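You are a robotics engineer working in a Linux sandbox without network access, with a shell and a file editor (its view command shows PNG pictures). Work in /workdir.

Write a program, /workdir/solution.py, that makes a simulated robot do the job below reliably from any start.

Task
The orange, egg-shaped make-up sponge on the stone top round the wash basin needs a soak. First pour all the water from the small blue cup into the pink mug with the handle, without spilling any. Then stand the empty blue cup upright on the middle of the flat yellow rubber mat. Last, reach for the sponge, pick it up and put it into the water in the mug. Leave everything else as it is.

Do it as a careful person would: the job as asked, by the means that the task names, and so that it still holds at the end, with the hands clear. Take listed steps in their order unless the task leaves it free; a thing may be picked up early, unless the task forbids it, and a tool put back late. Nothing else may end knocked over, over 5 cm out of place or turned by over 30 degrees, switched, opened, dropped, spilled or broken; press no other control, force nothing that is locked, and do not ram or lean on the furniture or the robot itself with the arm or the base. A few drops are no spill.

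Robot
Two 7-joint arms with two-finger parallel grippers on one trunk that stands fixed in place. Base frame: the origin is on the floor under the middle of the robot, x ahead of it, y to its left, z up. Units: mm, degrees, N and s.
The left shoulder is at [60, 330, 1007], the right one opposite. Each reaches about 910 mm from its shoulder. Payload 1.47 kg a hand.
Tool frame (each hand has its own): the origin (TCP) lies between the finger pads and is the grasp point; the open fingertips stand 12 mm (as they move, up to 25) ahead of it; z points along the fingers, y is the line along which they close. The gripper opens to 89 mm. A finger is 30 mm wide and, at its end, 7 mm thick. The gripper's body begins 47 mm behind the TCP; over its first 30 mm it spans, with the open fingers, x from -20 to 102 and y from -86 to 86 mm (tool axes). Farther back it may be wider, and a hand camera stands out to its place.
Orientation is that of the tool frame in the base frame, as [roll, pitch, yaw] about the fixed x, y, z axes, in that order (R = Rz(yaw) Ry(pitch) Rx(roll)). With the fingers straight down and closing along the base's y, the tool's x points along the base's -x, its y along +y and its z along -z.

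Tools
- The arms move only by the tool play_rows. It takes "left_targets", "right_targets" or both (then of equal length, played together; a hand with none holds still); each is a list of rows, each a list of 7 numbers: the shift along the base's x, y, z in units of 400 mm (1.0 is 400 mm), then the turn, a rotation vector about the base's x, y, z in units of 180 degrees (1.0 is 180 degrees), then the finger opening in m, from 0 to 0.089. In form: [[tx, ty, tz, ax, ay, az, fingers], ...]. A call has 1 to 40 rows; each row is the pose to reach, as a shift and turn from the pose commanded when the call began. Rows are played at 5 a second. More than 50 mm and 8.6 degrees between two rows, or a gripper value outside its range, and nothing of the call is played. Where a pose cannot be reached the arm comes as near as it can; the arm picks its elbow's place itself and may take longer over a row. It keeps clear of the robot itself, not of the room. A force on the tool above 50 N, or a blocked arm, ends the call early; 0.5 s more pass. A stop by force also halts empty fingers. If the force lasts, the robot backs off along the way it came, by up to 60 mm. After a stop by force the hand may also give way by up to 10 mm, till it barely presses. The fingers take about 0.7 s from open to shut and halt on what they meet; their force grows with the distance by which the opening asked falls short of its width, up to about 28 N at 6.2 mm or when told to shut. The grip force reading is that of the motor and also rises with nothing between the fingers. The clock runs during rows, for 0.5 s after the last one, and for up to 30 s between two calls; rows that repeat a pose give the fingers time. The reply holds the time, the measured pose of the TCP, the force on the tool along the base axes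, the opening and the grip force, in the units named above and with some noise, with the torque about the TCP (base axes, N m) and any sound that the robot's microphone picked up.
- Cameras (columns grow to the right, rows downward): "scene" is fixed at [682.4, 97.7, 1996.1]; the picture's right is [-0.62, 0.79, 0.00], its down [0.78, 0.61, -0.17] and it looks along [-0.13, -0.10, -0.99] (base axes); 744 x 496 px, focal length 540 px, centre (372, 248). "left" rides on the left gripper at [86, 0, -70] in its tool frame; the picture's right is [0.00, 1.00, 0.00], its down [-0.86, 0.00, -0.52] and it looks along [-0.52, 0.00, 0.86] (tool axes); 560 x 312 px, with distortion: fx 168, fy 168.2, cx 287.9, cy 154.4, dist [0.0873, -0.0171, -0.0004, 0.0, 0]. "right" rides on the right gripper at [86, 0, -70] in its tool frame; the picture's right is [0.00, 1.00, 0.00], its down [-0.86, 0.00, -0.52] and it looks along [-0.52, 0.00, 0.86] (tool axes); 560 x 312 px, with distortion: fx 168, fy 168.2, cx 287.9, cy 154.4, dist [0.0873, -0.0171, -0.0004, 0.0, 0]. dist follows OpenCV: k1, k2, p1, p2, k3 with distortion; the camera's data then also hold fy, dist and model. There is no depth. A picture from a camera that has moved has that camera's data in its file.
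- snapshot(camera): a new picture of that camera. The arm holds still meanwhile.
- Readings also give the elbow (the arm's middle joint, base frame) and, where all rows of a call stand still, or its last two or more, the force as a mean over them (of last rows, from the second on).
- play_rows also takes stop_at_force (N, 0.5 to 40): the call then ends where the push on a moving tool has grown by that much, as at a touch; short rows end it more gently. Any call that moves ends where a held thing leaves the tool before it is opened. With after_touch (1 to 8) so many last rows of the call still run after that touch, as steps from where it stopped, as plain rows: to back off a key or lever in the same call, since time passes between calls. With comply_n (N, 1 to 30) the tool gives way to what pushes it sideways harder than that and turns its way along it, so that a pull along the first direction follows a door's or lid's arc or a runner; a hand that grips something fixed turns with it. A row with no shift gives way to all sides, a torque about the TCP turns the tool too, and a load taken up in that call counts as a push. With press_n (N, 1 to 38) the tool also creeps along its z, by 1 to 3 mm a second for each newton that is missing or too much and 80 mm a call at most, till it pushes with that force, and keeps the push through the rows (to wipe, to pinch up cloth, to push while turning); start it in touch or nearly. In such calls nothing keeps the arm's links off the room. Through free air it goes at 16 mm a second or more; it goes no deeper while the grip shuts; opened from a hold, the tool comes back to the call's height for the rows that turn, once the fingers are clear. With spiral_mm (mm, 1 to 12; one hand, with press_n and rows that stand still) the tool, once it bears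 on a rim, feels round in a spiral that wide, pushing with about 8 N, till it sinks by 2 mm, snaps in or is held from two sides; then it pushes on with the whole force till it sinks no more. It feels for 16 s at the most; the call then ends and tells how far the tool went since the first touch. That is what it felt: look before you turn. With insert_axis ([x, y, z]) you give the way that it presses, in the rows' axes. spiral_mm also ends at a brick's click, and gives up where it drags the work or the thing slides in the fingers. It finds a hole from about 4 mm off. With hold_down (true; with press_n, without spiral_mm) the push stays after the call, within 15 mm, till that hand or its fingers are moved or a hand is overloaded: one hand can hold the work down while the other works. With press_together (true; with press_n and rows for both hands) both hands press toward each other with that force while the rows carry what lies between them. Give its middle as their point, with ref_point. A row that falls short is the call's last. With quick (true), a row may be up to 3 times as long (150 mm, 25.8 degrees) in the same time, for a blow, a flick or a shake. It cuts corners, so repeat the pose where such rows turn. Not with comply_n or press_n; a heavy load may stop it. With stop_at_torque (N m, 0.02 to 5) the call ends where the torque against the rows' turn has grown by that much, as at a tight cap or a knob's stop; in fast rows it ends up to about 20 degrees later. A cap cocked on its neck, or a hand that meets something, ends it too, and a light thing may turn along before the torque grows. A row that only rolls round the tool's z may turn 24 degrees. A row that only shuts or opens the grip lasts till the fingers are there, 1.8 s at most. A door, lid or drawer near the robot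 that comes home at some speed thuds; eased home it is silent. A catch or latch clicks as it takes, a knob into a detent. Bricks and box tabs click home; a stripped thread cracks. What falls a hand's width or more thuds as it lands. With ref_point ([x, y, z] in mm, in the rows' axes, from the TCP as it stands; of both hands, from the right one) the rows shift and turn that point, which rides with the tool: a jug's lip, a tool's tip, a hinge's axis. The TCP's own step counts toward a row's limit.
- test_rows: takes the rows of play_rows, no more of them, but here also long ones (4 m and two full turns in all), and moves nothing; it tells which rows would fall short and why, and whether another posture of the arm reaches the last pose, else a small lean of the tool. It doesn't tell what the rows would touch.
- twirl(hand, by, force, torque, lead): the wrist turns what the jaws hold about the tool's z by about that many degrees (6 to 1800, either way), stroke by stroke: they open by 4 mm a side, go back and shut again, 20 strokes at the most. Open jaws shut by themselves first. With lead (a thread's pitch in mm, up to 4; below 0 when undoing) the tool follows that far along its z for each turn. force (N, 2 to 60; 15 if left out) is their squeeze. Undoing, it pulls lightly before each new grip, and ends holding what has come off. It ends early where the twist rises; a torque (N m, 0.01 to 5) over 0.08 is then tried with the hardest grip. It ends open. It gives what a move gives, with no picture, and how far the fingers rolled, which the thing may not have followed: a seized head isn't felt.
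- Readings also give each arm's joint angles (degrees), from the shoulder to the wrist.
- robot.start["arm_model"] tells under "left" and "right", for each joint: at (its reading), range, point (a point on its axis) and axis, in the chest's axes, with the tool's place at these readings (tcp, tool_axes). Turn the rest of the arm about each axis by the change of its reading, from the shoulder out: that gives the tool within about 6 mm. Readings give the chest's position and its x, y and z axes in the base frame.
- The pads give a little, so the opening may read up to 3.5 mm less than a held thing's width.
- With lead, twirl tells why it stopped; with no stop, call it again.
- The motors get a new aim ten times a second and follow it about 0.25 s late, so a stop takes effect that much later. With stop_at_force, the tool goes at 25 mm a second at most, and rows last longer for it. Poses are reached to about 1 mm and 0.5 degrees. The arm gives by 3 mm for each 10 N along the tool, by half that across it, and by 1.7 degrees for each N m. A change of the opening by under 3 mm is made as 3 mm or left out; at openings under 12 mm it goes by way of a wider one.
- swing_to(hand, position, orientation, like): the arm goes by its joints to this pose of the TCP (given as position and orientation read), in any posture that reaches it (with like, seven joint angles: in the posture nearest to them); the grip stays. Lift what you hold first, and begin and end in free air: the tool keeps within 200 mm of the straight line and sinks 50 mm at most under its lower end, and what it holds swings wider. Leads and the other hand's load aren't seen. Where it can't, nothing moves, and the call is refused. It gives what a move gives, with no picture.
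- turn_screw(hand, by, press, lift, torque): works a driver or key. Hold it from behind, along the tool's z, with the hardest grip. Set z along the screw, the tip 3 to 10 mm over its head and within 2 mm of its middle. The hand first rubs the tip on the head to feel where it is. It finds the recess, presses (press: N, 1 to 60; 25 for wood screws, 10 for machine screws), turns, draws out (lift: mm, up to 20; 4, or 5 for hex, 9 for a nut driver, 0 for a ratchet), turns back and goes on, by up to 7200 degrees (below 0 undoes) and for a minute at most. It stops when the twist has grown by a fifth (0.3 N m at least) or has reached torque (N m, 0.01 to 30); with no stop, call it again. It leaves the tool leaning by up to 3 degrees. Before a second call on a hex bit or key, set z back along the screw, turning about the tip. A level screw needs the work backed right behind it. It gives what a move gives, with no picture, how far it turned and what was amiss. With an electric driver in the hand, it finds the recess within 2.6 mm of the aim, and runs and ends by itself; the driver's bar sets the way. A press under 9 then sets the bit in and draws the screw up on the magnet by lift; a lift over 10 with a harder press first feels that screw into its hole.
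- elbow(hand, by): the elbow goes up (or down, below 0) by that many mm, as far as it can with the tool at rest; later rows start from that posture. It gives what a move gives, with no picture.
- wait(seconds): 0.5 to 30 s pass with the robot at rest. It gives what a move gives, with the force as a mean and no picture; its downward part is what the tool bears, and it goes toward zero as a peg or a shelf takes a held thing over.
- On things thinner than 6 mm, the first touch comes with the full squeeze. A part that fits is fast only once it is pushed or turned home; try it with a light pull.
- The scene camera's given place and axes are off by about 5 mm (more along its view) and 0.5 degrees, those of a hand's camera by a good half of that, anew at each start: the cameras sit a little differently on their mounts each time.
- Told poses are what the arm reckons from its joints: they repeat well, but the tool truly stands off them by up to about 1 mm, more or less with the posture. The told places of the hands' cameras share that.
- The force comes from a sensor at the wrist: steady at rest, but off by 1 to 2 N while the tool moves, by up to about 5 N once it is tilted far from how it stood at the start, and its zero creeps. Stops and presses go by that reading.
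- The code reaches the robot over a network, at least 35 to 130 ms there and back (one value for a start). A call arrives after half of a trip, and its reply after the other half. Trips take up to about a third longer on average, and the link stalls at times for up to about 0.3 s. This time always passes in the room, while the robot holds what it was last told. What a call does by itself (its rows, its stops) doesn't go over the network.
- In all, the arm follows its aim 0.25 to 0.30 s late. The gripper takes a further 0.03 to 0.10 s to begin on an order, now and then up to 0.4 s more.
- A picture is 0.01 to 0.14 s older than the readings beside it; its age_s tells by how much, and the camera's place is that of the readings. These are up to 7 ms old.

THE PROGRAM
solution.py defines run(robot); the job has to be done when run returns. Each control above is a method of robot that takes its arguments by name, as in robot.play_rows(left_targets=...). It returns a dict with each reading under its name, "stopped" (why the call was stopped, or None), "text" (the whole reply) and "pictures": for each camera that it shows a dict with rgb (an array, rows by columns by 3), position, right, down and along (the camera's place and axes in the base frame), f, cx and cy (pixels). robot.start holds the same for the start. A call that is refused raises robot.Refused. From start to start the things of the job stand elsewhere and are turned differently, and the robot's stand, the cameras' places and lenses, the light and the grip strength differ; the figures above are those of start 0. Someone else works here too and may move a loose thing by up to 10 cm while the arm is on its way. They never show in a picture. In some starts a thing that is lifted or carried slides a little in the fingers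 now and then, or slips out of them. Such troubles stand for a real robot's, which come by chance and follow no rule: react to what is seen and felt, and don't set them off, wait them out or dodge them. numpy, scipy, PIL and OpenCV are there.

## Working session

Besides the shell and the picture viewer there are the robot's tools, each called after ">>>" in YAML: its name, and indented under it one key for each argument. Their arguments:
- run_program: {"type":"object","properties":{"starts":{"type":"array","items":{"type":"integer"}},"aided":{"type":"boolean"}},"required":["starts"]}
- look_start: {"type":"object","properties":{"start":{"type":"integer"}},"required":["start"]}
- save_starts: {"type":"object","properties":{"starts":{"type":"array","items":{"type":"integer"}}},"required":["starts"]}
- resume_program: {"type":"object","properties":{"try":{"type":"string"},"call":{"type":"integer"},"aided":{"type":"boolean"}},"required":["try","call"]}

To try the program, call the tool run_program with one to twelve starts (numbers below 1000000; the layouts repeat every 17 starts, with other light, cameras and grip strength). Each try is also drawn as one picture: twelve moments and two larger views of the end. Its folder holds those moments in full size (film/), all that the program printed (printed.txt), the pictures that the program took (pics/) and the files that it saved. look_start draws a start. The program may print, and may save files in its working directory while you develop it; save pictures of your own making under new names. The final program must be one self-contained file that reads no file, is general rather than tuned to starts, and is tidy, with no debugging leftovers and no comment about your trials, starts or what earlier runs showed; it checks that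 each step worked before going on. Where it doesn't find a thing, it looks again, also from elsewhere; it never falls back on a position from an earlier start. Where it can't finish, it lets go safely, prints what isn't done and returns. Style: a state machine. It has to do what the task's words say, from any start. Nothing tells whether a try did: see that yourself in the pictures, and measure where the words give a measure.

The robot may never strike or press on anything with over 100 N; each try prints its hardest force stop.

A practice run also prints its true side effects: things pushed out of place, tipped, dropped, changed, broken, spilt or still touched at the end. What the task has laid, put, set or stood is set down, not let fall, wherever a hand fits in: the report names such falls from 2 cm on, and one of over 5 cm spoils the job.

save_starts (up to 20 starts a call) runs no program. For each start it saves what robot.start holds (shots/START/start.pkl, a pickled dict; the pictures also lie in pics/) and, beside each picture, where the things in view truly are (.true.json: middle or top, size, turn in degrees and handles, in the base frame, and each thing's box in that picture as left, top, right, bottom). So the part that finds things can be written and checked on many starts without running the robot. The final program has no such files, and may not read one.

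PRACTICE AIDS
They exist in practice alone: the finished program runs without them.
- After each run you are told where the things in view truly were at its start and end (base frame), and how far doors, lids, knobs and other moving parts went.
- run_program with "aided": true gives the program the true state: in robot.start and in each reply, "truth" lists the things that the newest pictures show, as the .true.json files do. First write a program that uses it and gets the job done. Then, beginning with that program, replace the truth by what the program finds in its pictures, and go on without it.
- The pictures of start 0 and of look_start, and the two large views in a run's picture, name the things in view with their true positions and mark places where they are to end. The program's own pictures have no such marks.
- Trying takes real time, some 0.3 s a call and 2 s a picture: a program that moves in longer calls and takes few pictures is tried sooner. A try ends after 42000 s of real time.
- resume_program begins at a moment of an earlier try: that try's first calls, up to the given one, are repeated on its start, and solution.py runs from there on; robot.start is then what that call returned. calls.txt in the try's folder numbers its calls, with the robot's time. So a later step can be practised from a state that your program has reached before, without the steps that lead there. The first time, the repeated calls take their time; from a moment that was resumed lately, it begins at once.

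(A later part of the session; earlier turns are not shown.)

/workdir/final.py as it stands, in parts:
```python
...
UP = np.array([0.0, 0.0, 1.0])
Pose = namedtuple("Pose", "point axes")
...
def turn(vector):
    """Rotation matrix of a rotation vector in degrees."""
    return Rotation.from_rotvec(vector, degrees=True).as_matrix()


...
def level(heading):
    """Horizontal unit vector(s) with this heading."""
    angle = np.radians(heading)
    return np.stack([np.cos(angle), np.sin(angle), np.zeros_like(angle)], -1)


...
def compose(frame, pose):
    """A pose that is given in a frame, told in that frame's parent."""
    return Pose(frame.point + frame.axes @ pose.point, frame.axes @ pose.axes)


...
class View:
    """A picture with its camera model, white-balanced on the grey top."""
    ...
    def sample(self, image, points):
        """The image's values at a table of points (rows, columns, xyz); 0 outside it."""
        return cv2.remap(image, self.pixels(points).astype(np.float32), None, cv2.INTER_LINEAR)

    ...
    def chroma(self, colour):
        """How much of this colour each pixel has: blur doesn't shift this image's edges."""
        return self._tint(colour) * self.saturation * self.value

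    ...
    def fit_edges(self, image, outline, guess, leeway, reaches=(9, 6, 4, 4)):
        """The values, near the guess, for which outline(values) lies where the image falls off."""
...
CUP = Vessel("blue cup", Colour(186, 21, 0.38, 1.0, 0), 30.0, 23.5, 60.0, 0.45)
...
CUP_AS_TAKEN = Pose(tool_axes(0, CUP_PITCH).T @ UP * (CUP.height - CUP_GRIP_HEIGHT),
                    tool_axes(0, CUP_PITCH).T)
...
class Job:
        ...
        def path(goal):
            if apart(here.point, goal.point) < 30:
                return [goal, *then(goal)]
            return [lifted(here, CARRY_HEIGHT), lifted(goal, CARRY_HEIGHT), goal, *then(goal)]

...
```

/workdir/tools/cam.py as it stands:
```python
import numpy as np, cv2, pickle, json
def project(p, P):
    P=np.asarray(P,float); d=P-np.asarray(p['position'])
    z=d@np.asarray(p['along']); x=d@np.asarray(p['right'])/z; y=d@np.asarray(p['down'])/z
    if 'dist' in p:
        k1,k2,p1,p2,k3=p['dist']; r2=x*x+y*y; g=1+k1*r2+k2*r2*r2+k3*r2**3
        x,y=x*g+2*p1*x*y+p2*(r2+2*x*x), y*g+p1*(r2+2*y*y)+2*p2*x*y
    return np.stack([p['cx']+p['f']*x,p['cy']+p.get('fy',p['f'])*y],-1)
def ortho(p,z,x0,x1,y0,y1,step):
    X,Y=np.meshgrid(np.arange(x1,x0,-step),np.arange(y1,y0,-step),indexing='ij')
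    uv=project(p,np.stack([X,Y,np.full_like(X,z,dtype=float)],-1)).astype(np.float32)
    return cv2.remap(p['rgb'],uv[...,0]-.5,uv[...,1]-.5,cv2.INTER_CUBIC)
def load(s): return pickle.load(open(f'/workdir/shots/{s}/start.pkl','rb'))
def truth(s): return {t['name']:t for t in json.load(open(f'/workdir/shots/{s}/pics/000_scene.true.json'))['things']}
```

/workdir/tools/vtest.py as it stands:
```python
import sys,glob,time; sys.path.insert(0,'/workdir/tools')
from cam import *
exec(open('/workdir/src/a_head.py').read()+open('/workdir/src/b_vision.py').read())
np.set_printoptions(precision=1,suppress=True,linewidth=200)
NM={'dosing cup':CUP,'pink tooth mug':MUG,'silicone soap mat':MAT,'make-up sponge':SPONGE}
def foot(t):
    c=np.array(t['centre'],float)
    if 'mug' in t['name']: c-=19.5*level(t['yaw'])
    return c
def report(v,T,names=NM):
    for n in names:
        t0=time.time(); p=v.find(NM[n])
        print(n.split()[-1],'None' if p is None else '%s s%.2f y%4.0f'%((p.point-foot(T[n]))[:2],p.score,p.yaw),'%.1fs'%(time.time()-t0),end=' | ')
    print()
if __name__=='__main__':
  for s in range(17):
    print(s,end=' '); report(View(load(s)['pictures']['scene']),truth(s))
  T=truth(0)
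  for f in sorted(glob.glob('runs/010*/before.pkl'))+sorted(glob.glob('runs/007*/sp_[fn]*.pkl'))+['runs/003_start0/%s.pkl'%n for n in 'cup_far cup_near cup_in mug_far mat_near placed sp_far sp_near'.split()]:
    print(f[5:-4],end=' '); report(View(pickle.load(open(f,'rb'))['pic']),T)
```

>>> run_program:
  starts: [172,173,174,175,176]

```text
start 172: the program ran to its end; ended at 147 s after 97 calls; force stops 0; side effects: none; picture: runs/014_start172/film.png
truly, at the start (base frame, mm): dosing cup middle [565.0, -3.0, 834.0], turned -40.0 degrees; pink tooth mug middle [630.0, 340.0, 862.0], turned -180.0 degrees; silicone soap mat middle [590.0, -350.0, 806.0], turned -90.0 degrees; make-up sponge middle [780.0, 393.0, 821.0]
truly, at the end (base frame, mm): dosing cup middle [591.0, -352.0, 838.0], turned -76.0 degrees; pink tooth mug middle [630.0, 340.0, 862.0], turned -180.0 degrees; silicone soap mat middle [590.0, -350.0, 806.0], turned -90.0 degrees; make-up sponge middle [652.0, 343.0, 828.0]; face mask sachet middle [572.0, -528.0, 878.0], turned -180.0 degrees; face mask sachet middle [575.0, -537.0, 879.0], turned -180.0 degrees; serum cap middle [665.0, -510.0, 937.0], turned -65.0 degrees; serum bottle middle [665.0, -510.0, 871.0], turned -65.0 degrees; face towel middle [675.0, -404.0, 1428.0], its own corners [[567.0, -492.0, 1338.0], [788.0, -330.0, 1352.0], [778.0, -326.0, 1303.0], [567.0, -485.0, 1317.0]], 9% lying open
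truly, parts that move: switch box cover turns from 0 (shut) to 120 (open) degrees: -0 at the start, -0 to -0 on the way, -0 at the end; vanity left door turns from 0 (shut) to 100 (open) degrees: 0 at the start, 0 to 0 on the way, 0 at the end; basin tap lever turns from 0 (shut) to 25 (open) degrees: -0 at the start, -0 to -0 on the way, -0 at the end; shampoo pump slides from 0 (shut) to 14 (open) mm: -0 at the start, -0 to -0 on the way, -0 at the end
done: pour the water into the mug
done: stand the cup on the mat
done: put the sponge into the mug

start 173: the program ran to its end; ended at 57 s after 31 calls; force stops 0; side effects: none; picture: runs/014_start173/film.png
truly, at the start (base frame, mm): dosing cup middle [727.0, -378.0, 834.0], turned 81.0 degrees; pink tooth mug middle [551.0, -92.0, 862.0], turned 76.0 degrees; silicone soap mat middle [590.0, -400.0, 806.0], turned -90.0 degrees; make-up sponge middle [780.0, 348.0, 821.0]
truly, at the end (base frame, mm): dosing cup middle [727.0, -378.0, 834.0], turned 81.0 degrees; pink tooth mug middle [551.0, -92.0, 862.0], turned 76.0 degrees; silicone soap mat middle [590.0, -400.0, 806.0], turned -90.0 degrees; make-up sponge middle [780.0, 348.0, 821.0]; switch box cover middle [685.0, -554.0, 1219.0], turned to -0.0 degrees (shut 0.0, open 120.0); face mask sachet middle [572.0, -578.0, 878.0], turned -180.0 degrees; face mask sachet middle [575.0, -587.0, 879.0], turned -180.0 degrees; serum cap middle [665.0, -560.0, 937.0], turned -65.0 degrees; face towel middle [675.0, -454.0, 1428.0], its own corners [[567.0, -542.0, 1338.0], [788.0, -380.0, 1352.0], [778.0, -376.0, 1303.0], [567.0, -535.0, 1317.0]], 9% lying open
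truly, parts that move: switch box cover turns from 0 (shut) to 120 (open) degrees: -0 at the start, -0 to -0 on the way, -0 at the end
take_cup: the left arm can't reach the blue cup
take_cup: the left arm can't reach the blue cup
take_cup: the left arm can't reach the blue cup
take_cup: the left arm can't reach the blue cup
take_cup: the left arm can't reach the blue cup
NOT DONE: pour the water into the mug
NOT DONE: stand the cup on the mat
NOT DONE: put the sponge into the mug

start 174: the program ran to its end; ended at 104 s after 67 calls; force stops 0; side effects: none; picture: runs/014_start174/film.png
truly, at the start (base frame, mm): dosing cup middle [544.0, -209.0, 834.0], turned -27.0 degrees; pink tooth mug middle [558.0, 84.0, 862.0], turned 45.0 degrees; silicone soap mat middle [625.0, -373.0, 806.0], turned 92.0 degrees; make-up sponge middle [847.0, 273.0, 821.0]
truly, at the end (base frame, mm): dosing cup middle [625.0, -373.0, 838.0], turned -44.0 degrees; pink tooth mug middle [559.0, 84.0, 862.0], turned 43.0 degrees; silicone soap mat middle [625.0, -373.0, 806.0], turned 92.0 degrees; make-up sponge middle [538.0, 72.0, 829.0]; switch box cover middle [685.0, -554.0, 1219.0], turned to -0.0 degrees (shut 0.0, open 120.0); face mask sachet middle [572.0, -578.0, 878.0], turned 180.0 degrees; face mask sachet middle [575.0, -587.0, 879.0], turned 180.0 degrees; serum cap middle [665.0, -560.0, 937.0], turned -65.0 degrees; face towel middle [675.0, -454.0, 1428.0], its own corners [[567.0, -542.0, 1338.0], [788.0, -380.0, 1352.0], [778.0, -376.0, 1303.0], [567.0, -535.0, 1317.0]], 9% lying open
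truly, parts that move: switch box cover turns from 0 (shut) to 120 (open) degrees: -0 at the start, -0 to -0 on the way, -0 at the end; vanity right door turns from 0 (shut) to 84 (open) degrees: 0 at the start, 0 to 0 on the way, 0 at the end; basin tap lever turns from 0 (shut) to 25 (open) degrees: -0 at the start, -0 to -0 on the way, -0 at the end
done: pour the water into the mug
done: stand the cup on the mat
done: put the sponge into the mug

start 175: the program ran to its end; ended at 135 s after 95 calls; force stops 0; side effects: spilled 1 ml, and the words allow no drop; picture: runs/014_start175/film.png
truly, at the start (base frame, mm): dosing cup middle [551.0, -85.0, 834.0], turned 135.0 degrees; pink tooth mug middle [632.0, 190.0, 862.0], turned -164.0 degrees; silicone soap mat middle [594.0, -302.0, 806.0], turned -2.0 degrees; make-up sponge middle [795.0, 294.0, 821.0]
truly, at the end (base frame, mm): dosing cup middle [596.0, -304.0, 838.0], turned 123.0 degrees; pink tooth mug middle [632.0, 190.0, 862.0], turned -164.0 degrees; silicone soap mat middle [594.0, -302.0, 806.0], turned -2.0 degrees; make-up sponge middle [661.0, 195.0, 830.0]; switch box cover middle [685.0, -504.0, 1219.0], turned to -0.0 degrees (shut 0.0, open 120.0); face mask sachet middle [572.0, -528.0, 878.0], turned 180.0 degrees; face mask sachet middle [575.0, -537.0, 879.0], turned 180.0 degrees; serum cap middle [665.0, -510.0, 937.0], turned -65.0 degrees; serum bottle middle [665.0, -510.0, 871.0], turned -65.0 degrees; face towel middle [675.0, -404.0, 1428.0], its own corners [[567.0, -492.0, 1338.0], [788.0, -330.0, 1352.0], [778.0, -326.0, 1303.0], [567.0, -485.0, 1317.0]], 9% lying open; hair oil cap middle [732.0, -523.0, 954.0], turned -80.0 degrees
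truly, parts that move: switch box cover turns from 0 (shut) to 120 (open) degrees: -0 at the start, -0 to -0 on the way, -0 at the end; vanity left door turns from 0 (shut) to 100 (open) degrees: 0 at the start, 0 to 0 on the way, 0 at the end; basin tap lever turns from 0 (shut) to 25 (open) degrees: -0 at the start, -0 to -0 on the way, -0 at the end
done: pour the water into the mug
done: stand the cup on the mat
done: put the sponge into the mug

start 176: the program ran to its end; ended at 182 s after 125 calls; force stops 0; side effects: none; picture: runs/014_start176/film.png
truly, at the start (base frame, mm): dosing cup middle [557.0, -45.0, 834.0], turned 116.0 degrees; pink tooth mug middle [578.0, 105.0, 862.0], turned -11.0 degrees; silicone soap mat middle [573.0, -308.0, 806.0], turned -119.0 degrees; make-up sponge middle [669.0, 223.0, 821.0]; face towel middle [675.0, -404.0, 1428.0], its own corners [[567.0, -492.0, 1338.0], [788.0, -330.0, 1352.0], [778.0, -326.0, 1303.0], [567.0, -485.0, 1317.0]], 9% lying open
truly, at the end (base frame, mm): dosing cup middle [574.0, -308.0, 838.0], turned 75.0 degrees; pink tooth mug middle [578.0, 104.0, 862.0], turned -11.0 degrees; silicone soap mat middle [573.0, -308.0, 806.0], turned -119.0 degrees; make-up sponge middle [563.0, 111.0, 828.0]; switch box cover middle [685.0, -504.0, 1219.0], turned to -0.0 degrees (shut 0.0, open 120.0); face mask sachet middle [572.0, -528.0, 878.0], turned -180.0 degrees; face mask sachet middle [575.0, -537.0, 879.0], turned -180.0 degrees; serum cap middle [665.0, -510.0, 937.0], turned -65.0 degrees; serum bottle middle [665.0, -510.0, 871.0], turned -65.0 degrees; face towel middle [675.0, -404.0, 1428.0], its own corners [[567.0, -492.0, 1338.0], [788.0,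 -330.0, 1352.0], [778.0, -326.0, 1303.0], [567.0, -485.0, 1317.0]], 9% lying open
truly, parts that move: switch box cover turns from 0 (shut) to 120 (open) degrees: -0 at the start, -0 to -0 on the way, -0 at the end; vanity left door turns from 0 (shut) to 100 (open) degrees: 0 at the start, 0 to 0 on the way, 0 at the end; basin tap lever turns from 0 (shut) to 25 (open) degrees: -0 at the start, -0 to -0 on the way, -0 at the end
stand_cup: the cup doesn't stand on the middle of the mat
stand_cup: stopped in row 18 (right hand): the arm was blocked; the commanded pose is now the measured one
stand_cup: the cup doesn't stand on the middle of the mat
done: pour the water into the mug
done: stand the cup on the mat
done: put the sponge into the mug
```

```bash
cd /workdir; for s in 173 175 176; do echo == $s; grep -v "cal \|move" runs/014_start$s/log.txt | cut -c1-150; done
```

```text
== 173
END begin (right) t7
   find pink mug scene: [ 547.  -103.5] yaw 0 s0.75
   handle 78.0
   plan_pour None
   find yellow mat scene: [ 593.3 -392.5] yaw 90 s0.94
   find blue cup scene: [ 728.6 -369.1] yaw 0 s0.66
END choose (left) t4
   find blue cup hand: [ 727.7 -377.3] yaw 0 s0.84
   grip 89 -> 88.8 0.0N at [ 544.  -176.4 1000. ] F[-0.2, 0.1, 0.3]
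END recover (left) t17
END begin (left) t17
   find pink mug scene: [ 547.1 -103.6] yaw 0 s0.77
   handle 78.0
   plan_pour None
   find yellow mat scene: [ 593.4 -392.4] yaw 90 s0.94
   find blue cup scene: [ 728.  -368.3] yaw 0 s0.65
END choose (left) t17
   find blue cup hand: [ 727.9 -377.3] yaw 0 s0.85
   grip 89 -> 88.8 0.1N at [ 544.1 -175.8  999.8] F[0.0, 0.1, 0.1]
END recover (left) t27
END begin (left) t27
   find pink mug scene: [ 547.  -103.6] yaw 0 s0.78
   handle 78.0
   plan_pour None
   find yellow mat scene: [ 593.2 -392.6] yaw 90 s0.94
   find blue cup scene: [ 728.2 -369.1] yaw 0 s0.62
END choose (left) t27
   find blue cup hand: [ 727.9 -377.9] yaw 0 s0.83
   grip 89 -> 88.8 0.0N at [ 543.6 -176.1  999.8] F[-0.2, 0.0, 0.1]
END recover (left) t37
END begin (left) t37
   find pink mug scene: [ 547.1 -103.6] yaw 0 s0.77
   handle 78.0
   plan_pour None
   find yellow mat scene: [ 593.3 -392.4] yaw 90 s0.94
   find blue cup scene: [ 728.9 -368.9] yaw 0 s0.67
END choose (left) t37
   find blue cup hand: [ 727.3 -378.1] yaw 0 s0.85
   grip 89 -> 88.8 0.1N at [ 544.1 -176.2 1000.2] F[-0.2, 0.1, 0.1]
END recover (left) t48
END begin (left) t48
   find pink mug scene: [ 547.  -103.5] yaw 0 s0.76
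   handle 78.0
   plan_pour None
   find yellow mat scene: [ 593.3 -392.4] yaw 90 s0.94
   find blue cup scene: [ 728.5 -368.9] yaw 0 s0.67
END choose (left) t48
   find blue cup hand: [ 728.1 -378.2] yaw 0 s0.84
   grip 89 -> 88.8 0.0N at [ 544.2 -175.6 1000.5] F[-0.2, 0.0, 0.2]
== 175
END begin (right) t7
   find pink mug scene: [665.9 199.3] yaw 0 s0.83
   handle 198.0
   plan_pour None
   find yellow mat scene: [ 609.  -293.4] yaw -2 s0.77
   find blue cup scene: [567.  -79.2] yaw 0 s0.96
END choose (left) t4
   find blue cup hand: [551.2 -85.5] yaw 0 s0.78
   find blue cup hand: [551.  -86.3] yaw 0 s0.93
   find blue cup hand: [550.4 -85.5] yaw 0 s0.99
   grip 61 -> 60.8 0.1N at [550.5 -86.8 834.7] F[0.3, 0.3, 0.6]
   grip 50 -> 55.7 16.2N at [550.6 -86.8 835. ] F[0.1, 0.7, 1.4]
   held d[-0.7 -0.   1.8] tilt -2.9 slide 1.9 open 55.7 16N
   held d[-1.  -0.8  1.7] tilt -2.6 slide 0.8 open 55.7 17N
END take_cup (left) t20
   find pink mug hand: [651.4 193.4] yaw 0 s0.45
   held d[ 0.3 -0.7  3.4] tilt -4.5 slide 2.2 open 54.4 16N
   plan_pour (-13, -40, -0.3)
   find pink mug scene: [666.1 199.3] yaw 0 s0.55
   find pink mug hand: None
   held d[-7.3 -0.5  0.9] tilt 34.9 slide 8.1 open 54.4 16N
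END pour (left) t29
   find pink mug hand: [651.5 193.5] yaw 0 s0.57
   held d[-7.2 -0.4  1.2] tilt 38.2 slide 0.4 open 54.4 16N
   plan_pour (7, 28, 0.45)
   find pink mug scene: [665.7 198.6] yaw 0 s0.57
   find pink mug hand: [650.9 193.1] yaw 0 s0.65
   held d[-7.6 -0.7  0.5] tilt 40.4 slide 0.9 open 54.4 16N
   held d[-8.4 -0.6  3.2] tilt 38.8 slide 2.7 open 54.1 16N
   water_shows False
END pour (left) t48
   held d[-8.7 -0.5  3.4] tilt 38.8 slide 0.4 open 54.1 16N
   held d[-7.6 -0.1  3.8] tilt 37.7 slide 1.3 open 54.1 16N
   grip 89 -> 89.0 0.1N at [540.  -75.9 840.6] F[0.1, 0.3, 0.6]
   grip 89 -> 89.0 0.0N at [512.9 -53.1 999.7] F[0.0, 0.5, -0.1]
END put_cup_back (left) t64
   find pink mug scene: [665.9 199.2] yaw 0 s0.84
   handle 198.0
   find yellow mat scene: [ 609.3 -293.2] yaw -2 s0.77
   find blue cup scene: [546.  -55.3] yaw 0 s0.97
END choose (right) t7
   find blue cup hand: [530.  -61.4] yaw 0 s0.89
   find blue cup hand: [529.1 -60.5] yaw 0 s0.97
   find blue cup hand: [529.1 -61.2] yaw 0 s0.99
   grip 61 -> 60.8 0.1N at [529.5 -61.5 834.3] F[-0.1, -0.2, 0.5]
   grip 50 -> 57.0 19.1N at [529.4 -61.5 834.4] F[-0.2, -0.2, 0.6]
   held d[0.2 0.  2. ] tilt -1.5 slide 2.0 open 57.0 19N
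   held d[ 0.4 -0.4  2. ] tilt -2.0 slide 0.5 open 57.0 19N
END take_cup (right) t76
   find yellow mat hand: [ 594.7 -302.7] yaw -1 s0.73
   held d[0.4 0.3 2. ] tilt -2.2 slide 0.7 open 57.0 19N
   held d[0.7 0.3 1.2] tilt -3.3 slide 0.8 open 57.0 19N
   find yellow mat scene: [ 609.2 -292.5] yaw 178 s0.62
   find yellow mat hand: None
   grip 89 -> 88.3 0.1N at [ 595.5 -303.5  838.7] F[-0.1, -0.5, 0.4]
   find blue cup hand: [ 598.3 -303.5] yaw 0 s0.56
   find yellow mat hand: [ 593.9 -300.5] yaw 179 s0.62
   grip 89 -> 88.3 0.1N at [ 521.7 -307.7  999.1] F[-0.2, 0.0, 0.3]
END stand_cup (right) t96
   find pink mug scene: [666.  199.3] yaw 0 s0.82
   handle 198.0
   find sponge scene: [809.9 297.4] yaw 154 s0.96
END choose (left) t64
   find sponge hand: [795.2 292.6] yaw 169 s0.97
   grip 60 -> 60.2 0.1N at [719.8 300.7 999.4] F[0.4, -0.2, 0.4]
   find sponge hand: [794.5 292.8] yaw 165 s0.99
   find sponge hand: [793.9 292.5] yaw -23 s1.00
   grip 24 -> 25.3 3.5N at [791.2 293.1 833.4] F[-0.2, -0.1, 0.6]
   share_with_colour 1.00
END take_sponge (left) t110
   find pink mug hand: [650.9 194. ] yaw 0 s0.63
   share_with_colour 1.00
   grip 39 -> 39.0 0.1N at [651.  194.8 906.9] F[-0.1, -0.3, 0.3]
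   grip 24 -> 24.0 0.0N at [651.  194.9 906.9] F[-0.2, 0.2, 0.1]
   share_with_colour 0.07
   find pink mug hand: [650.7 194. ] yaw 0 s0.70
   share_with_colour 0.75
   grip 89 -> 89.0 0.0N at [ 606.8  203.8 1000.1] F[0.1, -0.1, 0.5]
END soak (left) t133
END choose (left) t133
   grip 89 -> 89.0 0.1N at [ 369.8  442.7 1120.2] F[-0.3, 0.0, 0.2]
== 176
END begin (right) t7
   find pink mug scene: [561.1  96.2] yaw 0 s0.87
   handle None
   plan_pour (40, 28, 0.3)
   find yellow mat scene: [ 581.7 -319.9] yaw 62 s0.85
   find blue cup scene: [562.  -57.2] yaw 0 s0.91
END choose (right) t7
   find blue cup hand: [557.1 -45.5] yaw 0 s0.79
   find blue cup hand: [557.2 -44.3] yaw 0 s0.99
   find blue cup hand: [556.7 -44.7] yaw 0 s1.00
   grip 61 -> 60.9 0.2N at [556.9 -44.8 835.1] F[0.7, 0.1, 0.3]
   grip 50 -> 56.8 22.3N at [556.8 -44.8 835.2] F[0.7, 0.1, 0.4]
   held d[0.3 0.  0.3] tilt -2.4 slide 0.4 open 56.8 22N
   held d[0.2 0.1 0.8] tilt -3.0 slide 0.5 open 56.8 22N
END take_cup (right) t21
   find pink mug hand: [560.5 109.4] yaw 0 s0.41
   held d[-0.  -0.5 -3.2] tilt -4.2 slide 4.1 open 57.7 24N
   plan_pour (41, 28, 0.3)
   find pink mug scene: [560.8  95.5] yaw 0 s0.47
   find pink mug hand: None
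   held d[ 0.  -0.1 -3.2] tilt -2.8 slide 0.5 open 57.7 24N
   held d[ 0.1 -0.3 -3.5] tilt -2.7 slide 0.3 open 57.7 23N
   water_shows False
END pour (right) t41
   find yellow mat hand: [ 574.7 -310.2] yaw 61 s0.70
   held d[ 1.   0.2 -3.5] tilt -4.1 slide 1.0 open 57.7 23N
   held d[ 0.8 -0.1 -3.4] tilt -5.4 slide 0.3 open 57.7 23N
   find yellow mat scene: [ 582.3 -319.9] yaw 62 s0.72
   find yellow mat hand: None
   grip 89 -> 88.7 0.0N at [ 576.2 -310.2  844.3] F[0.8, 0.3, 0.6]
   find blue cup hand: [ 577.7 -311.7] yaw 0 s0.63
   find yellow mat hand: [ 566.8 -304.9] yaw 61 s0.57
   grip 89 -> 88.7 0.0N at [ 500.9 -312.9 1000.2] F[0.6, 0.5, 0.2]
END recover (right) t64
END begin (right) t64
   find pink mug scene: [561.5  96. ] yaw 0 s0.90
   handle None
   find yellow mat scene: [ 581.8 -319.9] yaw 62 s0.93
   find blue cup scene: [ 584.7 -322.4] yaw 0 s0.54
END choose (right) t64
   find blue cup hand: [ 577.4 -311.1] yaw 0 s0.81
   find blue cup hand: [ 581.5 -311.1] yaw 0 s0.72
   find blue cup hand: [ 580.  -310.4] yaw 0 s0.99
   grip 61 -> 60.9 0.0N at [ 581.1 -311.1  834.9] F[0.7, 0.3, 0.4]
   grip 50 -> 57.1 17.7N at [ 581.1 -311.   834.8] F[0.7, 0.3, 0.5]
   held d[-10.3   0.1   2.4] tilt 25.8 slide 10.6 open 57.1 18N
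   held d[-10.2   0.4   2.4] tilt 26.6 slide 0.3 open 57.1 18N
END take_cup (right) t78
END recover (right) t84
   find yellow mat hand: [ 574.9 -309.5] yaw 61 s0.80
   held d[-10.8   0.2   3.4] tilt 23.8 slide 1.2 open 56.3 16N
   held d[-9.4  0.4  6.2] tilt 21.4 slide 3.2 open 53.6 14N
   held d[-8.9  0.5  7. ] tilt 19.5 slide 0.9 open 53.6 15N
   find yellow mat scene: [ 582.2 -319.9] yaw 62 s0.64
   find yellow mat hand: [ 574.3 -308.6] yaw 62 s0.64
   grip 89 -> 88.7 0.0N at [ 571.  -309.2  835.5] F[0.2, 0.4, 0.9]
   find blue cup hand: [ 562.1 -307.2] yaw 0 s0.91
   find yellow mat hand: [ 574.6 -308.6] yaw 61 s0.80
   grip 89 -> 88.7 0.0N at [ 556.5 -294.8 1000.1] F[0.6, 0.4, 0.2]
END recover (right) t107
END begin (right) t107
   find pink mug scene: [561.6  95.8] yaw 0 s0.90
   handle None
   find yellow mat scene: [ 582.1 -319.9] yaw 62 s0.86
   find blue cup scene: [ 569.9 -318.7] yaw 0 s0.55
END choose (right) t107
   find blue cup hand: [ 562.2 -307.6] yaw 0 s0.94
   find blue cup hand: [ 565.  -307.2] yaw 0 s0.73
   find blue cup hand: [ 564.5 -306.5] yaw 0 s0.90
   grip 61 -> 60.9 0.1N at [ 565.6 -306.9  834.9] F[0.4, 0.6, 0.3]
   grip 50 -> 56.3 16.6N at [ 565.5 -307.   835. ] F[0.6, 0.7, 0.3]
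   held d[-3.1  0.3  3.3] tilt -3.3 slide 4.5 open 56.3 17N
   held d[-3.2  0.5  2.5] tilt -2.4 slide 0.8 open 56.3 17N
END take_cup (right) t120
   find yellow mat hand: [ 572.  -308.3] yaw 62 s0.73
   held d[-0.4  0.5 -4. ] tilt -6.0 slide 7.1 open 55.7 15N
   held d[-0.1  0.5 -3.9] tilt -7.3 slide 0.3 open 55.7 15N
   find yellow mat scene: [ 582.3 -319.9] yaw 62 s0.72
   find yellow mat hand: None
   grip 89 -> 88.7 0.1N at [ 575.2 -308.7  843.5] F[0.7, 0.3, 0.2]
   find blue cup hand: [ 575.2 -308.4] yaw 0 s0.65
   find yellow mat hand: [ 574.1 -308.9] yaw 61 s0.56
   grip 89 -> 88.7 0.0N at [ 499.5 -311.5  999.7] F[0.9, 0.6, -0.1]
END stand_cup (right) t143
   find pink mug scene: [561.5  95.9] yaw 0 s0.90
   handle None
   find sponge scene: [669.9 210.3] yaw -27 s0.99
END choose (left) t4
   find sponge hand: [669.9 219.9] yaw -3 s0.96
   grip 60 -> 60.0 0.1N at [581.3 227.6 999.8] F[0.3, -0.4, -0.2]
   find sponge hand: [669.9 220.4] yaw 22 s0.99
   find sponge hand: [670.5 221.4] yaw -6 s0.99
   grip 24 -> 25.2 3.5N at [670.1 220.1 834.3] F[0.3, 0.2, 0.5]
   share_with_colour 1.00
END take_sponge (left) t156
   find pink mug hand: [560.8 106.1] yaw 0 s0.69
   share_with_colour 1.00
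   grip 39 -> 38.9 0.1N at [560.7 106.1 907.6] F[0.6, 0.5, 0.0]
   grip 24 -> 24.1 0.0N at [560.5 105.7 907.6] F[0.1, -0.4, -0.1]
   share_with_colour 0.14
   find pink mug hand: [560.6 106.1] yaw 0 s0.65
   share_with_colour 0.88
   grip 89 -> 88.7 0.1N at [ 519.5  124.6 1001.1] F[0.1, -0.4, -0.4]
END soak (left) t180
END choose (left) t180
   grip 89 -> 88.7 0.1N at [ 369.6  442.7 1120.3] F[0.2, -0.3, -0.3]
```

```bash
cd /workdir; ls runs/014_start175 runs/014_start175/pics | head -80; cat tools/ov.py; cat tools/mont.py
```

```text
runs/014_start175:
calls.txt
film
film.png
log.txt
pics
printed.txt
solution.py

runs/014_start175/pics:
000_left.json
000_left.png
000_right.json
000_right.png
000_scene.json
000_scene.png
004_scene.json
004_scene.png
006_left.json
006_left.png
009_left.json
009_left.png
011_left.json
011_left.png
015_left.json
015_left.png
017_left.json
017_left.png
020_left.json
020_left.png
021_left.json
021_left.png
023_scene.json
023_scene.png
024_left.json
024_left.png
025_left.json
025_left.png
027_left.json
027_left.png
028_left.json
028_left.png
031_scene.json
031_scene.png
032_left.json
032_left.png
033_left.json
033_left.png
039_left.json
039_left.png
040_left.json
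040_left.png
043_left.json
043_left.png
052_scene.json
052_scene.png
054_right.json
054_right.png
057_right.json
057_right.png
059_right.json
059_right.png
063_right.json
063_right.png
065_right.json
065_right.png
067_right.json
067_right.png
068_right.json
068_right.png
071_right.json
071_right.png
072_scene.json
072_scene.png
073_right.json
073_right.png
078_right.json
078_right.png
083_scene.json
083_scene.png
import sys; sys.path.insert(0,'/workdir/tools')
from vtest import *
from PIL import Image
def loadpic(f):
    if f.endswith('pkl'): return pickle.load(open(f,'rb'))['pic']
    p=json.load(open(f[:-4]+'.json')); p['rgb']=np.array(Image.open(f).convert('RGB')); return p
def overlay(p,thing,place=None,true=None,size=300,base=TOP):
    v=View(p); place=place or v.find(thing,base)
    if place is None: place=Place(at_height(true,base),0,0)
    a,b=thing.outline(place.point[None],np.array([place.yaw]),v.eye); e=v.pixels(a)[0]
    c=(e.max(0)+e.min(0))/2; r=(e.max(0)-e.min(0)).max()*.65+4; k=size/(2*r)
    M=np.array([[k,0,size/2-k*c[0]],[0,k,size/2-k*c[1]]])
    im=cv2.warpAffine(p['rgb'],M,(size,size),flags=cv2.INTER_CUBIC)
    m=cv2.warpAffine((np.clip(v.chroma(thing.colour)/np.percentile(v.sample(v.chroma(thing.colour),a-2.5*b),90).clip(1),0,1)*255).astype(np.uint8),M,(size,size),flags=cv2.INTER_LINEAR); m=np.dstack([m]*3)
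    for q in e@M[:,:2].T+M[:,2]:
        for i in (im,m): cv2.circle(i,tuple(np.round(q).astype(int).tolist()),2,(0,255,0),-1)
    return np.vstack([im,m])
def save(ims,cols=6):
    while len(ims)%cols: ims.append(ims[0]*0)
    Image.fromarray(np.vstack([np.hstack(ims[i:i+cols]) for i in range(0,len(ims),cols)])).save('/workdir/view/a.png')
if __name__=='__main__':
    D={'cup':CUP,'mug':MUG,'mat':MAT,'sp':SPONGE}
    save([overlay(loadpic(a.split(':')[1]),D[a.split(':')[0]],true=np.array([600,0,0]),size=250) for a in sys.argv[1:]])
import sys,pickle,numpy as np,cv2
from PIL import Image
# usage: mont.py out cols scale [crop=x0,y0,x1,y1] files...
out,cols,sc=sys.argv[1],int(sys.argv[2]),float(sys.argv[3]); fs=sys.argv[4:]; crop=None
if fs[0].startswith('crop='): crop=list(map(int,fs[0][5:].split(','))); fs=fs[1:]
ims=[]
for f in fs:
    im=pickle.load(open(f,'rb'))['pic']['rgb'] if f.endswith('pkl') else np.array(Image.open(f).convert('RGB'))
    if crop: im=im[crop[1]:crop[3],crop[0]:crop[2]]
    im=cv2.resize(im,None,fx=sc,fy=sc,interpolation=cv2.INTER_CUBIC if sc>1 else cv2.INTER_AREA)
    cv2.putText(im,'/'.join(f.split('/')[-1:]).rsplit('.',1)[0],(3,13),0,.45,(255,0,0),1); ims.append(im)
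H=max(i.shape[0] for i in ims);W=max(i.shape[1] for i in ims)
M=np.zeros((H*((len(ims)+cols-1)//cols),W*cols,3),np.uint8)
for k,i in enumerate(ims): M[k//cols*H:k//cols*H+i.shape[0],k%cols*W:k%cols*W+i.shape[1]]=i
Image.fromarray(M).save(out)
```

View /workdir/runs/014_start175/film.png

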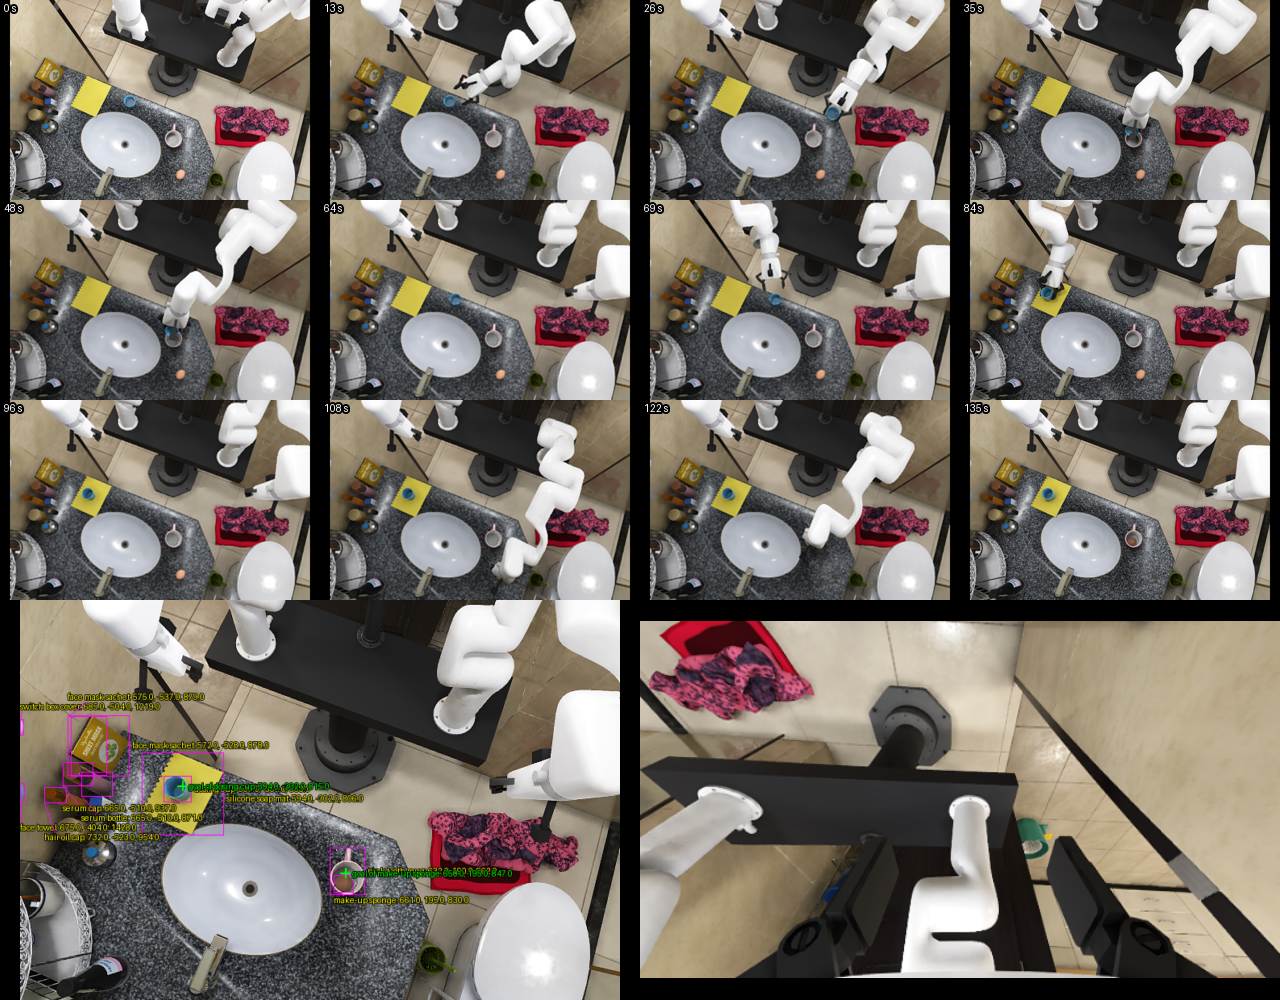

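```bash
cd /workdir; P=runs/014_start175/pics; Q=runs/014_start176/pics; ls $Q | grep png | tr '\n' ' '; python3 tools/mont.py view/a.png 4 1.3 crop=170,60,410,300 $P/017_left.png $P/021_left.png $P/025_left.png $P/028_left.png $P/033_left.png $P/039_left.png $P/040_left.png $P/043_left.png
```

```text
000_left.png 000_right.png 000_scene.png 004_scene.png 006_right.png 009_right.png 011_right.png 015_right.png 017_right.png 019_right.png 021_right.png 023_scene.png 024_right.png 025_right.png 031_right.png 033_right.png 034_right.png 037_right.png 038_scene.png 039_right.png 044_right.png 050_scene.png 052_right.png 055_right.png 057_right.png 061_right.png 063_right.png 068_right.png 069_right.png 072_right.png 074_right.png 075_scene.png 076_right.png 081_right.png 087_scene.png 089_right.png 092_right.png 094_right.png 098_right.png 100_right.png 102_right.png 103_right.png 106_right.png 107_scene.png 108_right.png 112_right.png 117_scene.png 119_left.png 122_left.png 125_left.png 128_left.png 130_left.png 131_left.png 140_left.png 142_left.png 147_scene.png 
```

View /workdir/view/a.png

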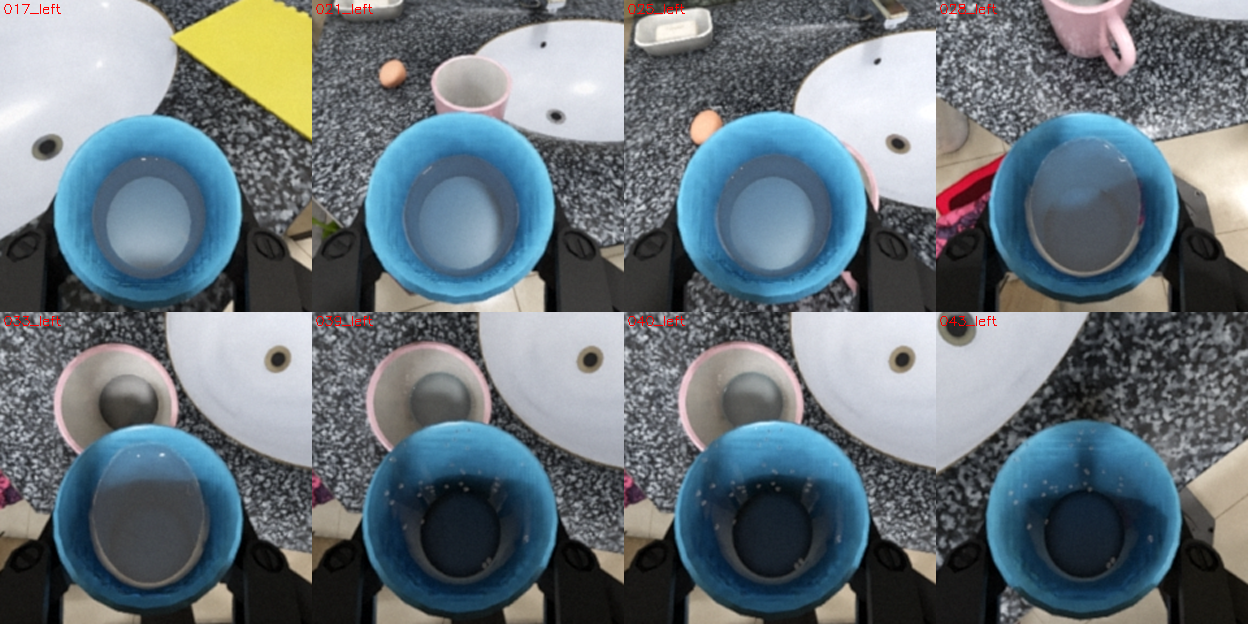

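```bash
cd /workdir; cat tools/vtest.py | head -20; head -c 700 runs/014_start175/pics/021_left.json; echo; grep -n "cal " runs/014_start175/log.txt | tail -3; sed -n 55,75p runs/014_start176/calls.txt | cut -c1-220; grep -n "move\|END" runs/014_start176/log.txt | sed -n 14,32p
```

```text
import sys,glob,time; sys.path.insert(0,'/workdir/tools')
from cam import *
exec(open('/workdir/src/a_head.py').read()+open('/workdir/src/b_vision.py').read())
np.set_printoptions(precision=1,suppress=True,linewidth=200)
NM={'dosing cup':CUP,'pink tooth mug':MUG,'silicone soap mat':MAT,'make-up sponge':SPONGE}
def foot(t):
    c=np.array(t['centre'],float)
    if 'mug' in t['name']: c-=19.5*level(t['yaw'])
    return c
def report(v,T,names=NM):
    for n in names:
        t0=time.time(); p=v.find(NM[n])
        print(n.split()[-1],'None' if p is None else '%s s%.2f y%4.0f'%((p.point-foot(T[n]))[:2],p.score,p.yaw),'%.1fs'%(time.time()-t0),end=' | ')
    print()
if __name__=='__main__':
  for s in range(17):
    print(s,end=' '); report(View(load(s)['pictures']['scene']),truth(s))
  T=truth(0)
  for f in sorted(glob.glob('runs/010*/before.pkl'))+sorted(glob.glob('runs/007*/sp_[fn]*.pkl'))+['runs/003_start0/%s.pkl'%n for n in 'cup_far cup_near cup_in mug_far mat_near placed sp_far sp_near'.split()]:
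    print(f[5:-4],end=' '); report(View(pickle.load(open(f,'rb'))['pic']),T)
{"position": [489.0, 237.2, 1075.8], "right": [-0.212, -0.9772, 0.0052], "down": [-0.786, 0.1673, -0.5952], "along": [0.5808, -0.1303, -0.8036], "f": 168.0, "cx": 287.9, "cy": 154.4, "fy": 168.2, "dist": [0.0873, -0.0171, -0.0004, 0.0, 0], "model": "radial", "age_s": 0.039}
64:   cal right [ 0.5 -1.9  1.4]
82:   cal right [-0.3 -2.   2.3]
92:   cal left [-2.7  0.7  3.9]
55 85.7 s play_rows
56 85.8 s snapshot
57 86.1 s snapshot
58 90.6 s play_rows
59 90.7 s snapshot
60 91.8 s play_rows
61 91.9 s snapshot
62 92.0 s snapshot
63 92.2 s snapshot
64 94.7 s play_rows
65 96.3 s play_rows
66 98.2 s play_rows
67 98.3 s snapshot
68 100.1 s wait
69 101.8 s play_rows
70 103.0 s play_rows
71 106.6 s swing_to
72 106.7 s snapshot
73 110.0 s swing_to
74 110.2 s snapshot
75 112.7 s play_rows
48:   move t58 [ 500.7 -313.  1000.4] q[ 27 -15 -21 171   8 -47  -9] 
50:END recover (right) t64
51:END begin (right) t64
56:END choose (right) t64
59:   move t70 [ 514.8 -313.6  864.6] q[  2  25   0 163   0 -73   0] 
62:   move t72 [ 581.1 -310.8  835. ] q[  2  35   0 149   0 -69   0] 
68:   move t78 [ 581.4 -311.3  860. ] q[  1  29   0 151  -1 -65   0] 
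70:END take_cup (right) t78
71:   move t84 [ 418.1 -322.4  968.5] q[ -14   -7  -20  140 -123  -52   58] 
72:END recover (right) t84
73:   move t86 [ 425.7 -178.   968.9] q[ -32  -27   39  139 -136  -29  141] 
76:   move t91 [ 572.  -308.7  854.5] q[-134  -15  131  129 -126   -2  142] 
78:   move t92 [ 570.7 -309.1  851.4] q[-140  -13  140  130 -134    4  149] 
82:   move t95 [ 570.7 -310.1  835.4] q[-145  -15  145  130 -140    5  156] TOUCH
84:   move t98 [ 516.2 -297.1  892.8] q[-131   11  132  148 -106   16  111] 
88:   move t102 [ 556.4 -294.7  999.9] q[-129   21  136  141  -71   27   74] 
90:END recover (right) t107
91:END begin (right) t107
96:END choose (right) t107
```

```bash
cd /workdir; cat > tools/held.py <<'EOF'
import sys,re,glob,json,time; sys.path.insert(0,'/workdir/tools')
from PIL import Image
exec(open('/workdir/final.py').read())
np.set_printoptions(precision=1,suppress=True,linewidth=200)
def loadpic(f):
    p=json.load(open(f[:-4]+'.json')); p['rgb']=np.array(Image.open(f).convert('RGB')); return p
MOUNT=np.array([[0,1,0],[-0.857,0,-0.515],[-0.515,0,0.857]])
def tool_of(p):
    A=np.array([p[k] for k in('right','down','along')]); R=A.T@MOUNT
    U,_,V=np.linalg.svd(R); R=U@V
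    return Pose(np.array(p['position'])-R@[86,0,-70],R)
def shift_of(run,hand):
    m=re.findall(r'cal %s \[(.*?)\]'%hand,open(run+'/log.txt').read())
    return np.array(list(map(float,m[min(3,len(m)-1)].split()))) if m else np.zeros(3)
def held_views(runs):
    for run in runs:
        for f in sorted(glob.glob(run+'/pics/*_[lr]*.png')):
            p=loadpic(f); hand=f[:-4].split('_')[-1]; tool=tool_of(p)
            im=p['rgb'][150:250,240:340].astype(float).mean((0,1))
            ring=p['rgb'][200:230,222:235].astype(float).mean((0,1))
            if ring[2]>1.5*ring[0] and ring[2]>50:
                yield f,p,tool,View(p,tool.axes@shift_of(run,hand))
EOF
cat > /tmp/t1.py <<'EOF'
import sys; sys.path.insert(0,'/workdir/tools')
from held import *
ring=level(np.arange(0,360,6.0))
def fit_rim(view,tool,pose):
    def outline(c):
        rim=compose(tool,Pose(pose.point+c,pose.axes))
        return rim.point+CUP.radius*ring@rim.axes.T, ring@rim.axes.T
    c=view.fit_edges(view.chroma(CUP.colour),outline,np.zeros(3),[20,5,20],(16,12,8,4,4))
    return Pose(pose.point+c,pose.axes)
def scan(view,tool,pose,tilts,radii,depth):
    light=np.log(view.value+10)
    out=np.zeros((len(tilts),len(radii)))
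    for i,t in enumerate(tilts):
        rim=compose(tool,Pose(pose.point,turn([0,t,0])@CUP_AS_TAKEN.axes))
        for j,r in enumerate(radii):
            P=(np.array([r-1.2,r+1.2])[:,None,None]*ring-UP*depth)@rim.axes.T+rim.point
            a,b=view.sample(light,P)
            out[i,j]=abs(np.clip(a-b,-.15,.15).mean())
    return out
tilts=np.arange(-30,41,1.); radii=np.arange(17,26,.5)
for f,p,tool,v in held_views(['runs/013_start170','runs/014_start175','runs/014_start176']):
    pose=fit_rim(v,tool,CUP_AS_TAKEN)
    S=scan(v,tool,pose,tilts,radii,58); i,j=np.unravel_index(S.argmax(),S.shape)
    print(f[9:17],f[-13:-4],CUP_AS_TAKEN.axes.T@(pose.point-CUP_AS_TAKEN.point),'tilt',tilts[i],'r',radii[j],'%.3f'%S.max())
EOF
python3 /tmp/t1.py
```

```text
start170 011_right [ 0.2 -0.   0.3] tilt 2.0 r 22.5 0.139
start170 015_right [0.4 0.1 0.1] tilt 2.0 r 22.5 0.143
start170 017_right [0.4 0.1 0.2] tilt 2.0 r 22.5 0.143
start170 020_right [1.6 0.  0.4] tilt 1.0 r 22.5 0.119
start170 021_right [1.5 0.1 0.4] tilt 1.0 r 22.5 0.118
start170 024_right [1.3 0.2 0.6] tilt 3.0 r 19.5 0.102
start170 025_right [1.3 0.1 0.7] tilt 4.0 r 19.5 0.103
start170 031_right [2.8 0.1 0.6] tilt 2.0 r 18.5 0.130
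start170 033_right [4.5 0.3 2.3] tilt -4.0 r 21.5 0.108
start170 034_right [4.5 0.3 2.3] tilt -4.0 r 22.0 0.106
start170 037_right [4.9 0.1 2. ] tilt 0.0 r 18.5 0.098
start170 039_right [5.  0.1 2. ] tilt 0.0 r 18.5 0.098
start175 /011_left [-2.2  0.7  0.5] tilt 1.0 r 23.5 0.143
start175 /015_left [-2.3  0.3  0.9] tilt 1.0 r 23.0 0.145
start175 /017_left [-2.3  0.3  0.9] tilt 1.0 r 23.0 0.145
start175 /020_left [-1.3  0.4  1.9] tilt -2.0 r 21.0 0.101
start175 /021_left [-1.2  0.4  1.9] tilt -2.0 r 21.0 0.102
start175 /024_left [-1.5  0.4  2. ] tilt 0.0 r 23.0 0.135
start175 /025_left [-1.4  0.4  2. ] tilt 0.0 r 23.0 0.132
start175 /027_left [-1.4  0.2  1.6] tilt -1.0 r 22.5 0.068
start175 /028_left [-1.4  0.2  1.6] tilt -1.0 r 22.5 0.071
start175 /032_left [-1.4  0.4  1.8] tilt 3.0 r 25.5 0.094
start175 /033_left [-1.4  0.4  1.9] tilt 3.0 r 25.5 0.096
start175 /039_left [-1.4  0.4  4.2] tilt 1.0 r 17.5 0.143
start175 /040_left [-1.4  0.4  4.2] tilt 1.0 r 17.5 0.142
start175 /043_left [-1.4  0.4  4.4] tilt 1.0 r 17.5 0.144
start175 059_right [-0.4  0.3  1.9] tilt -1.0 r 22.0 0.150
start175 063_right [-0.1 -0.   1.6] tilt -1.0 r 22.0 0.150
start175 065_right [-0.1 -0.1  1.5] tilt -1.0 r 22.0 0.150
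start175 067_right [ 0.  -0.   1.4] tilt -1.0 r 22.0 0.150
start175 068_right [ 0.1 -0.   1.4] tilt -1.0 r 21.5 0.150
start175 071_right [ 0.1 -0.   0.2] tilt 0.0 r 21.0 0.141
start175 073_right [ 0.1 -0.1  0.2] tilt 0.0 r 21.0 0.145
start176 011_right [-0.3  0.3  0.3] tilt 2.0 r 22.0 0.148
start176 015_right [-0.1  0.3  0. ] tilt 2.0 r 22.0 0.148
start176 017_right [-0.1  0.3 -0.1] tilt 2.0 r 22.0 0.148
start176 019_right [ 0.3  0.1 -4.2] tilt 1.0 r 22.5 0.150
start176 021_right [ 0.3  0.2 -4.2] tilt 1.0 r 22.5 0.150
start176 024_right [ 0.1  0.1 -4.1] tilt 0.0 r 23.0 0.114
start176 025_right [ 0.1  0.1 -4.1] tilt 0.0 r 23.0 0.113
start176 031_right [ 0.2  0.1 -4. ] tilt 2.0 r 20.5 0.107
start176 033_right [ 0.3  0.3 -4.3] tilt 0.0 r 21.5 0.150
start176 034_right [ 0.3  0.2 -4.3] tilt 0.0 r 21.5 0.150
start176 037_right [ 0.4  0.1 -4.6] tilt -1.0 r 22.0 0.147
start176 039_right [ 0.4  0.1 -4.6] tilt -1.0 r 22.0 0.148
start176 057_right [-4.   0.5  2.9] tilt 0.0 r 21.0 0.135
start176 061_right [-5.   0.2  3.5] tilt 1.0 r 21.5 0.144
start176 063_right [-4.7  0.1  3.6] tilt 0.0 r 21.5 0.143
start176 068_right [-5.4  0.1  4.7] tilt 1.0 r 19.0 0.115
start176 069_right [-5.4  0.1  4.6] tilt 1.0 r 19.0 0.116
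start176 072_right [-4.4  0.3  8.1] tilt 6.0 r 19.5 0.137
start176 074_right [-4.4  0.3  8.1] tilt 6.0 r 19.5 0.142
start176 076_right [-4.4  0.3  8.2] tilt 6.0 r 19.5 0.142
start176 094_right [-4.   0.5  3.1] tilt 1.0 r 21.5 0.145
start176 098_right [-3.8  0.2  3. ] tilt 1.0 r 21.0 0.147
start176 100_right [-3.6  0.2  2.9] tilt 1.0 r 21.0 0.144
start176 102_right [-1.2  0.4 -4.8] tilt -2.0 r 20.0 0.088
start176 103_right [-1.2  0.4 -4.8] tilt -2.0 r 20.0 0.087
start176 106_right [-1.2  0.3 -5.3] tilt -1.0 r 19.5 0.118
start176 108_right [-1.2  0.3 -5.3] tilt -1.0 r 19.5 0.117
```

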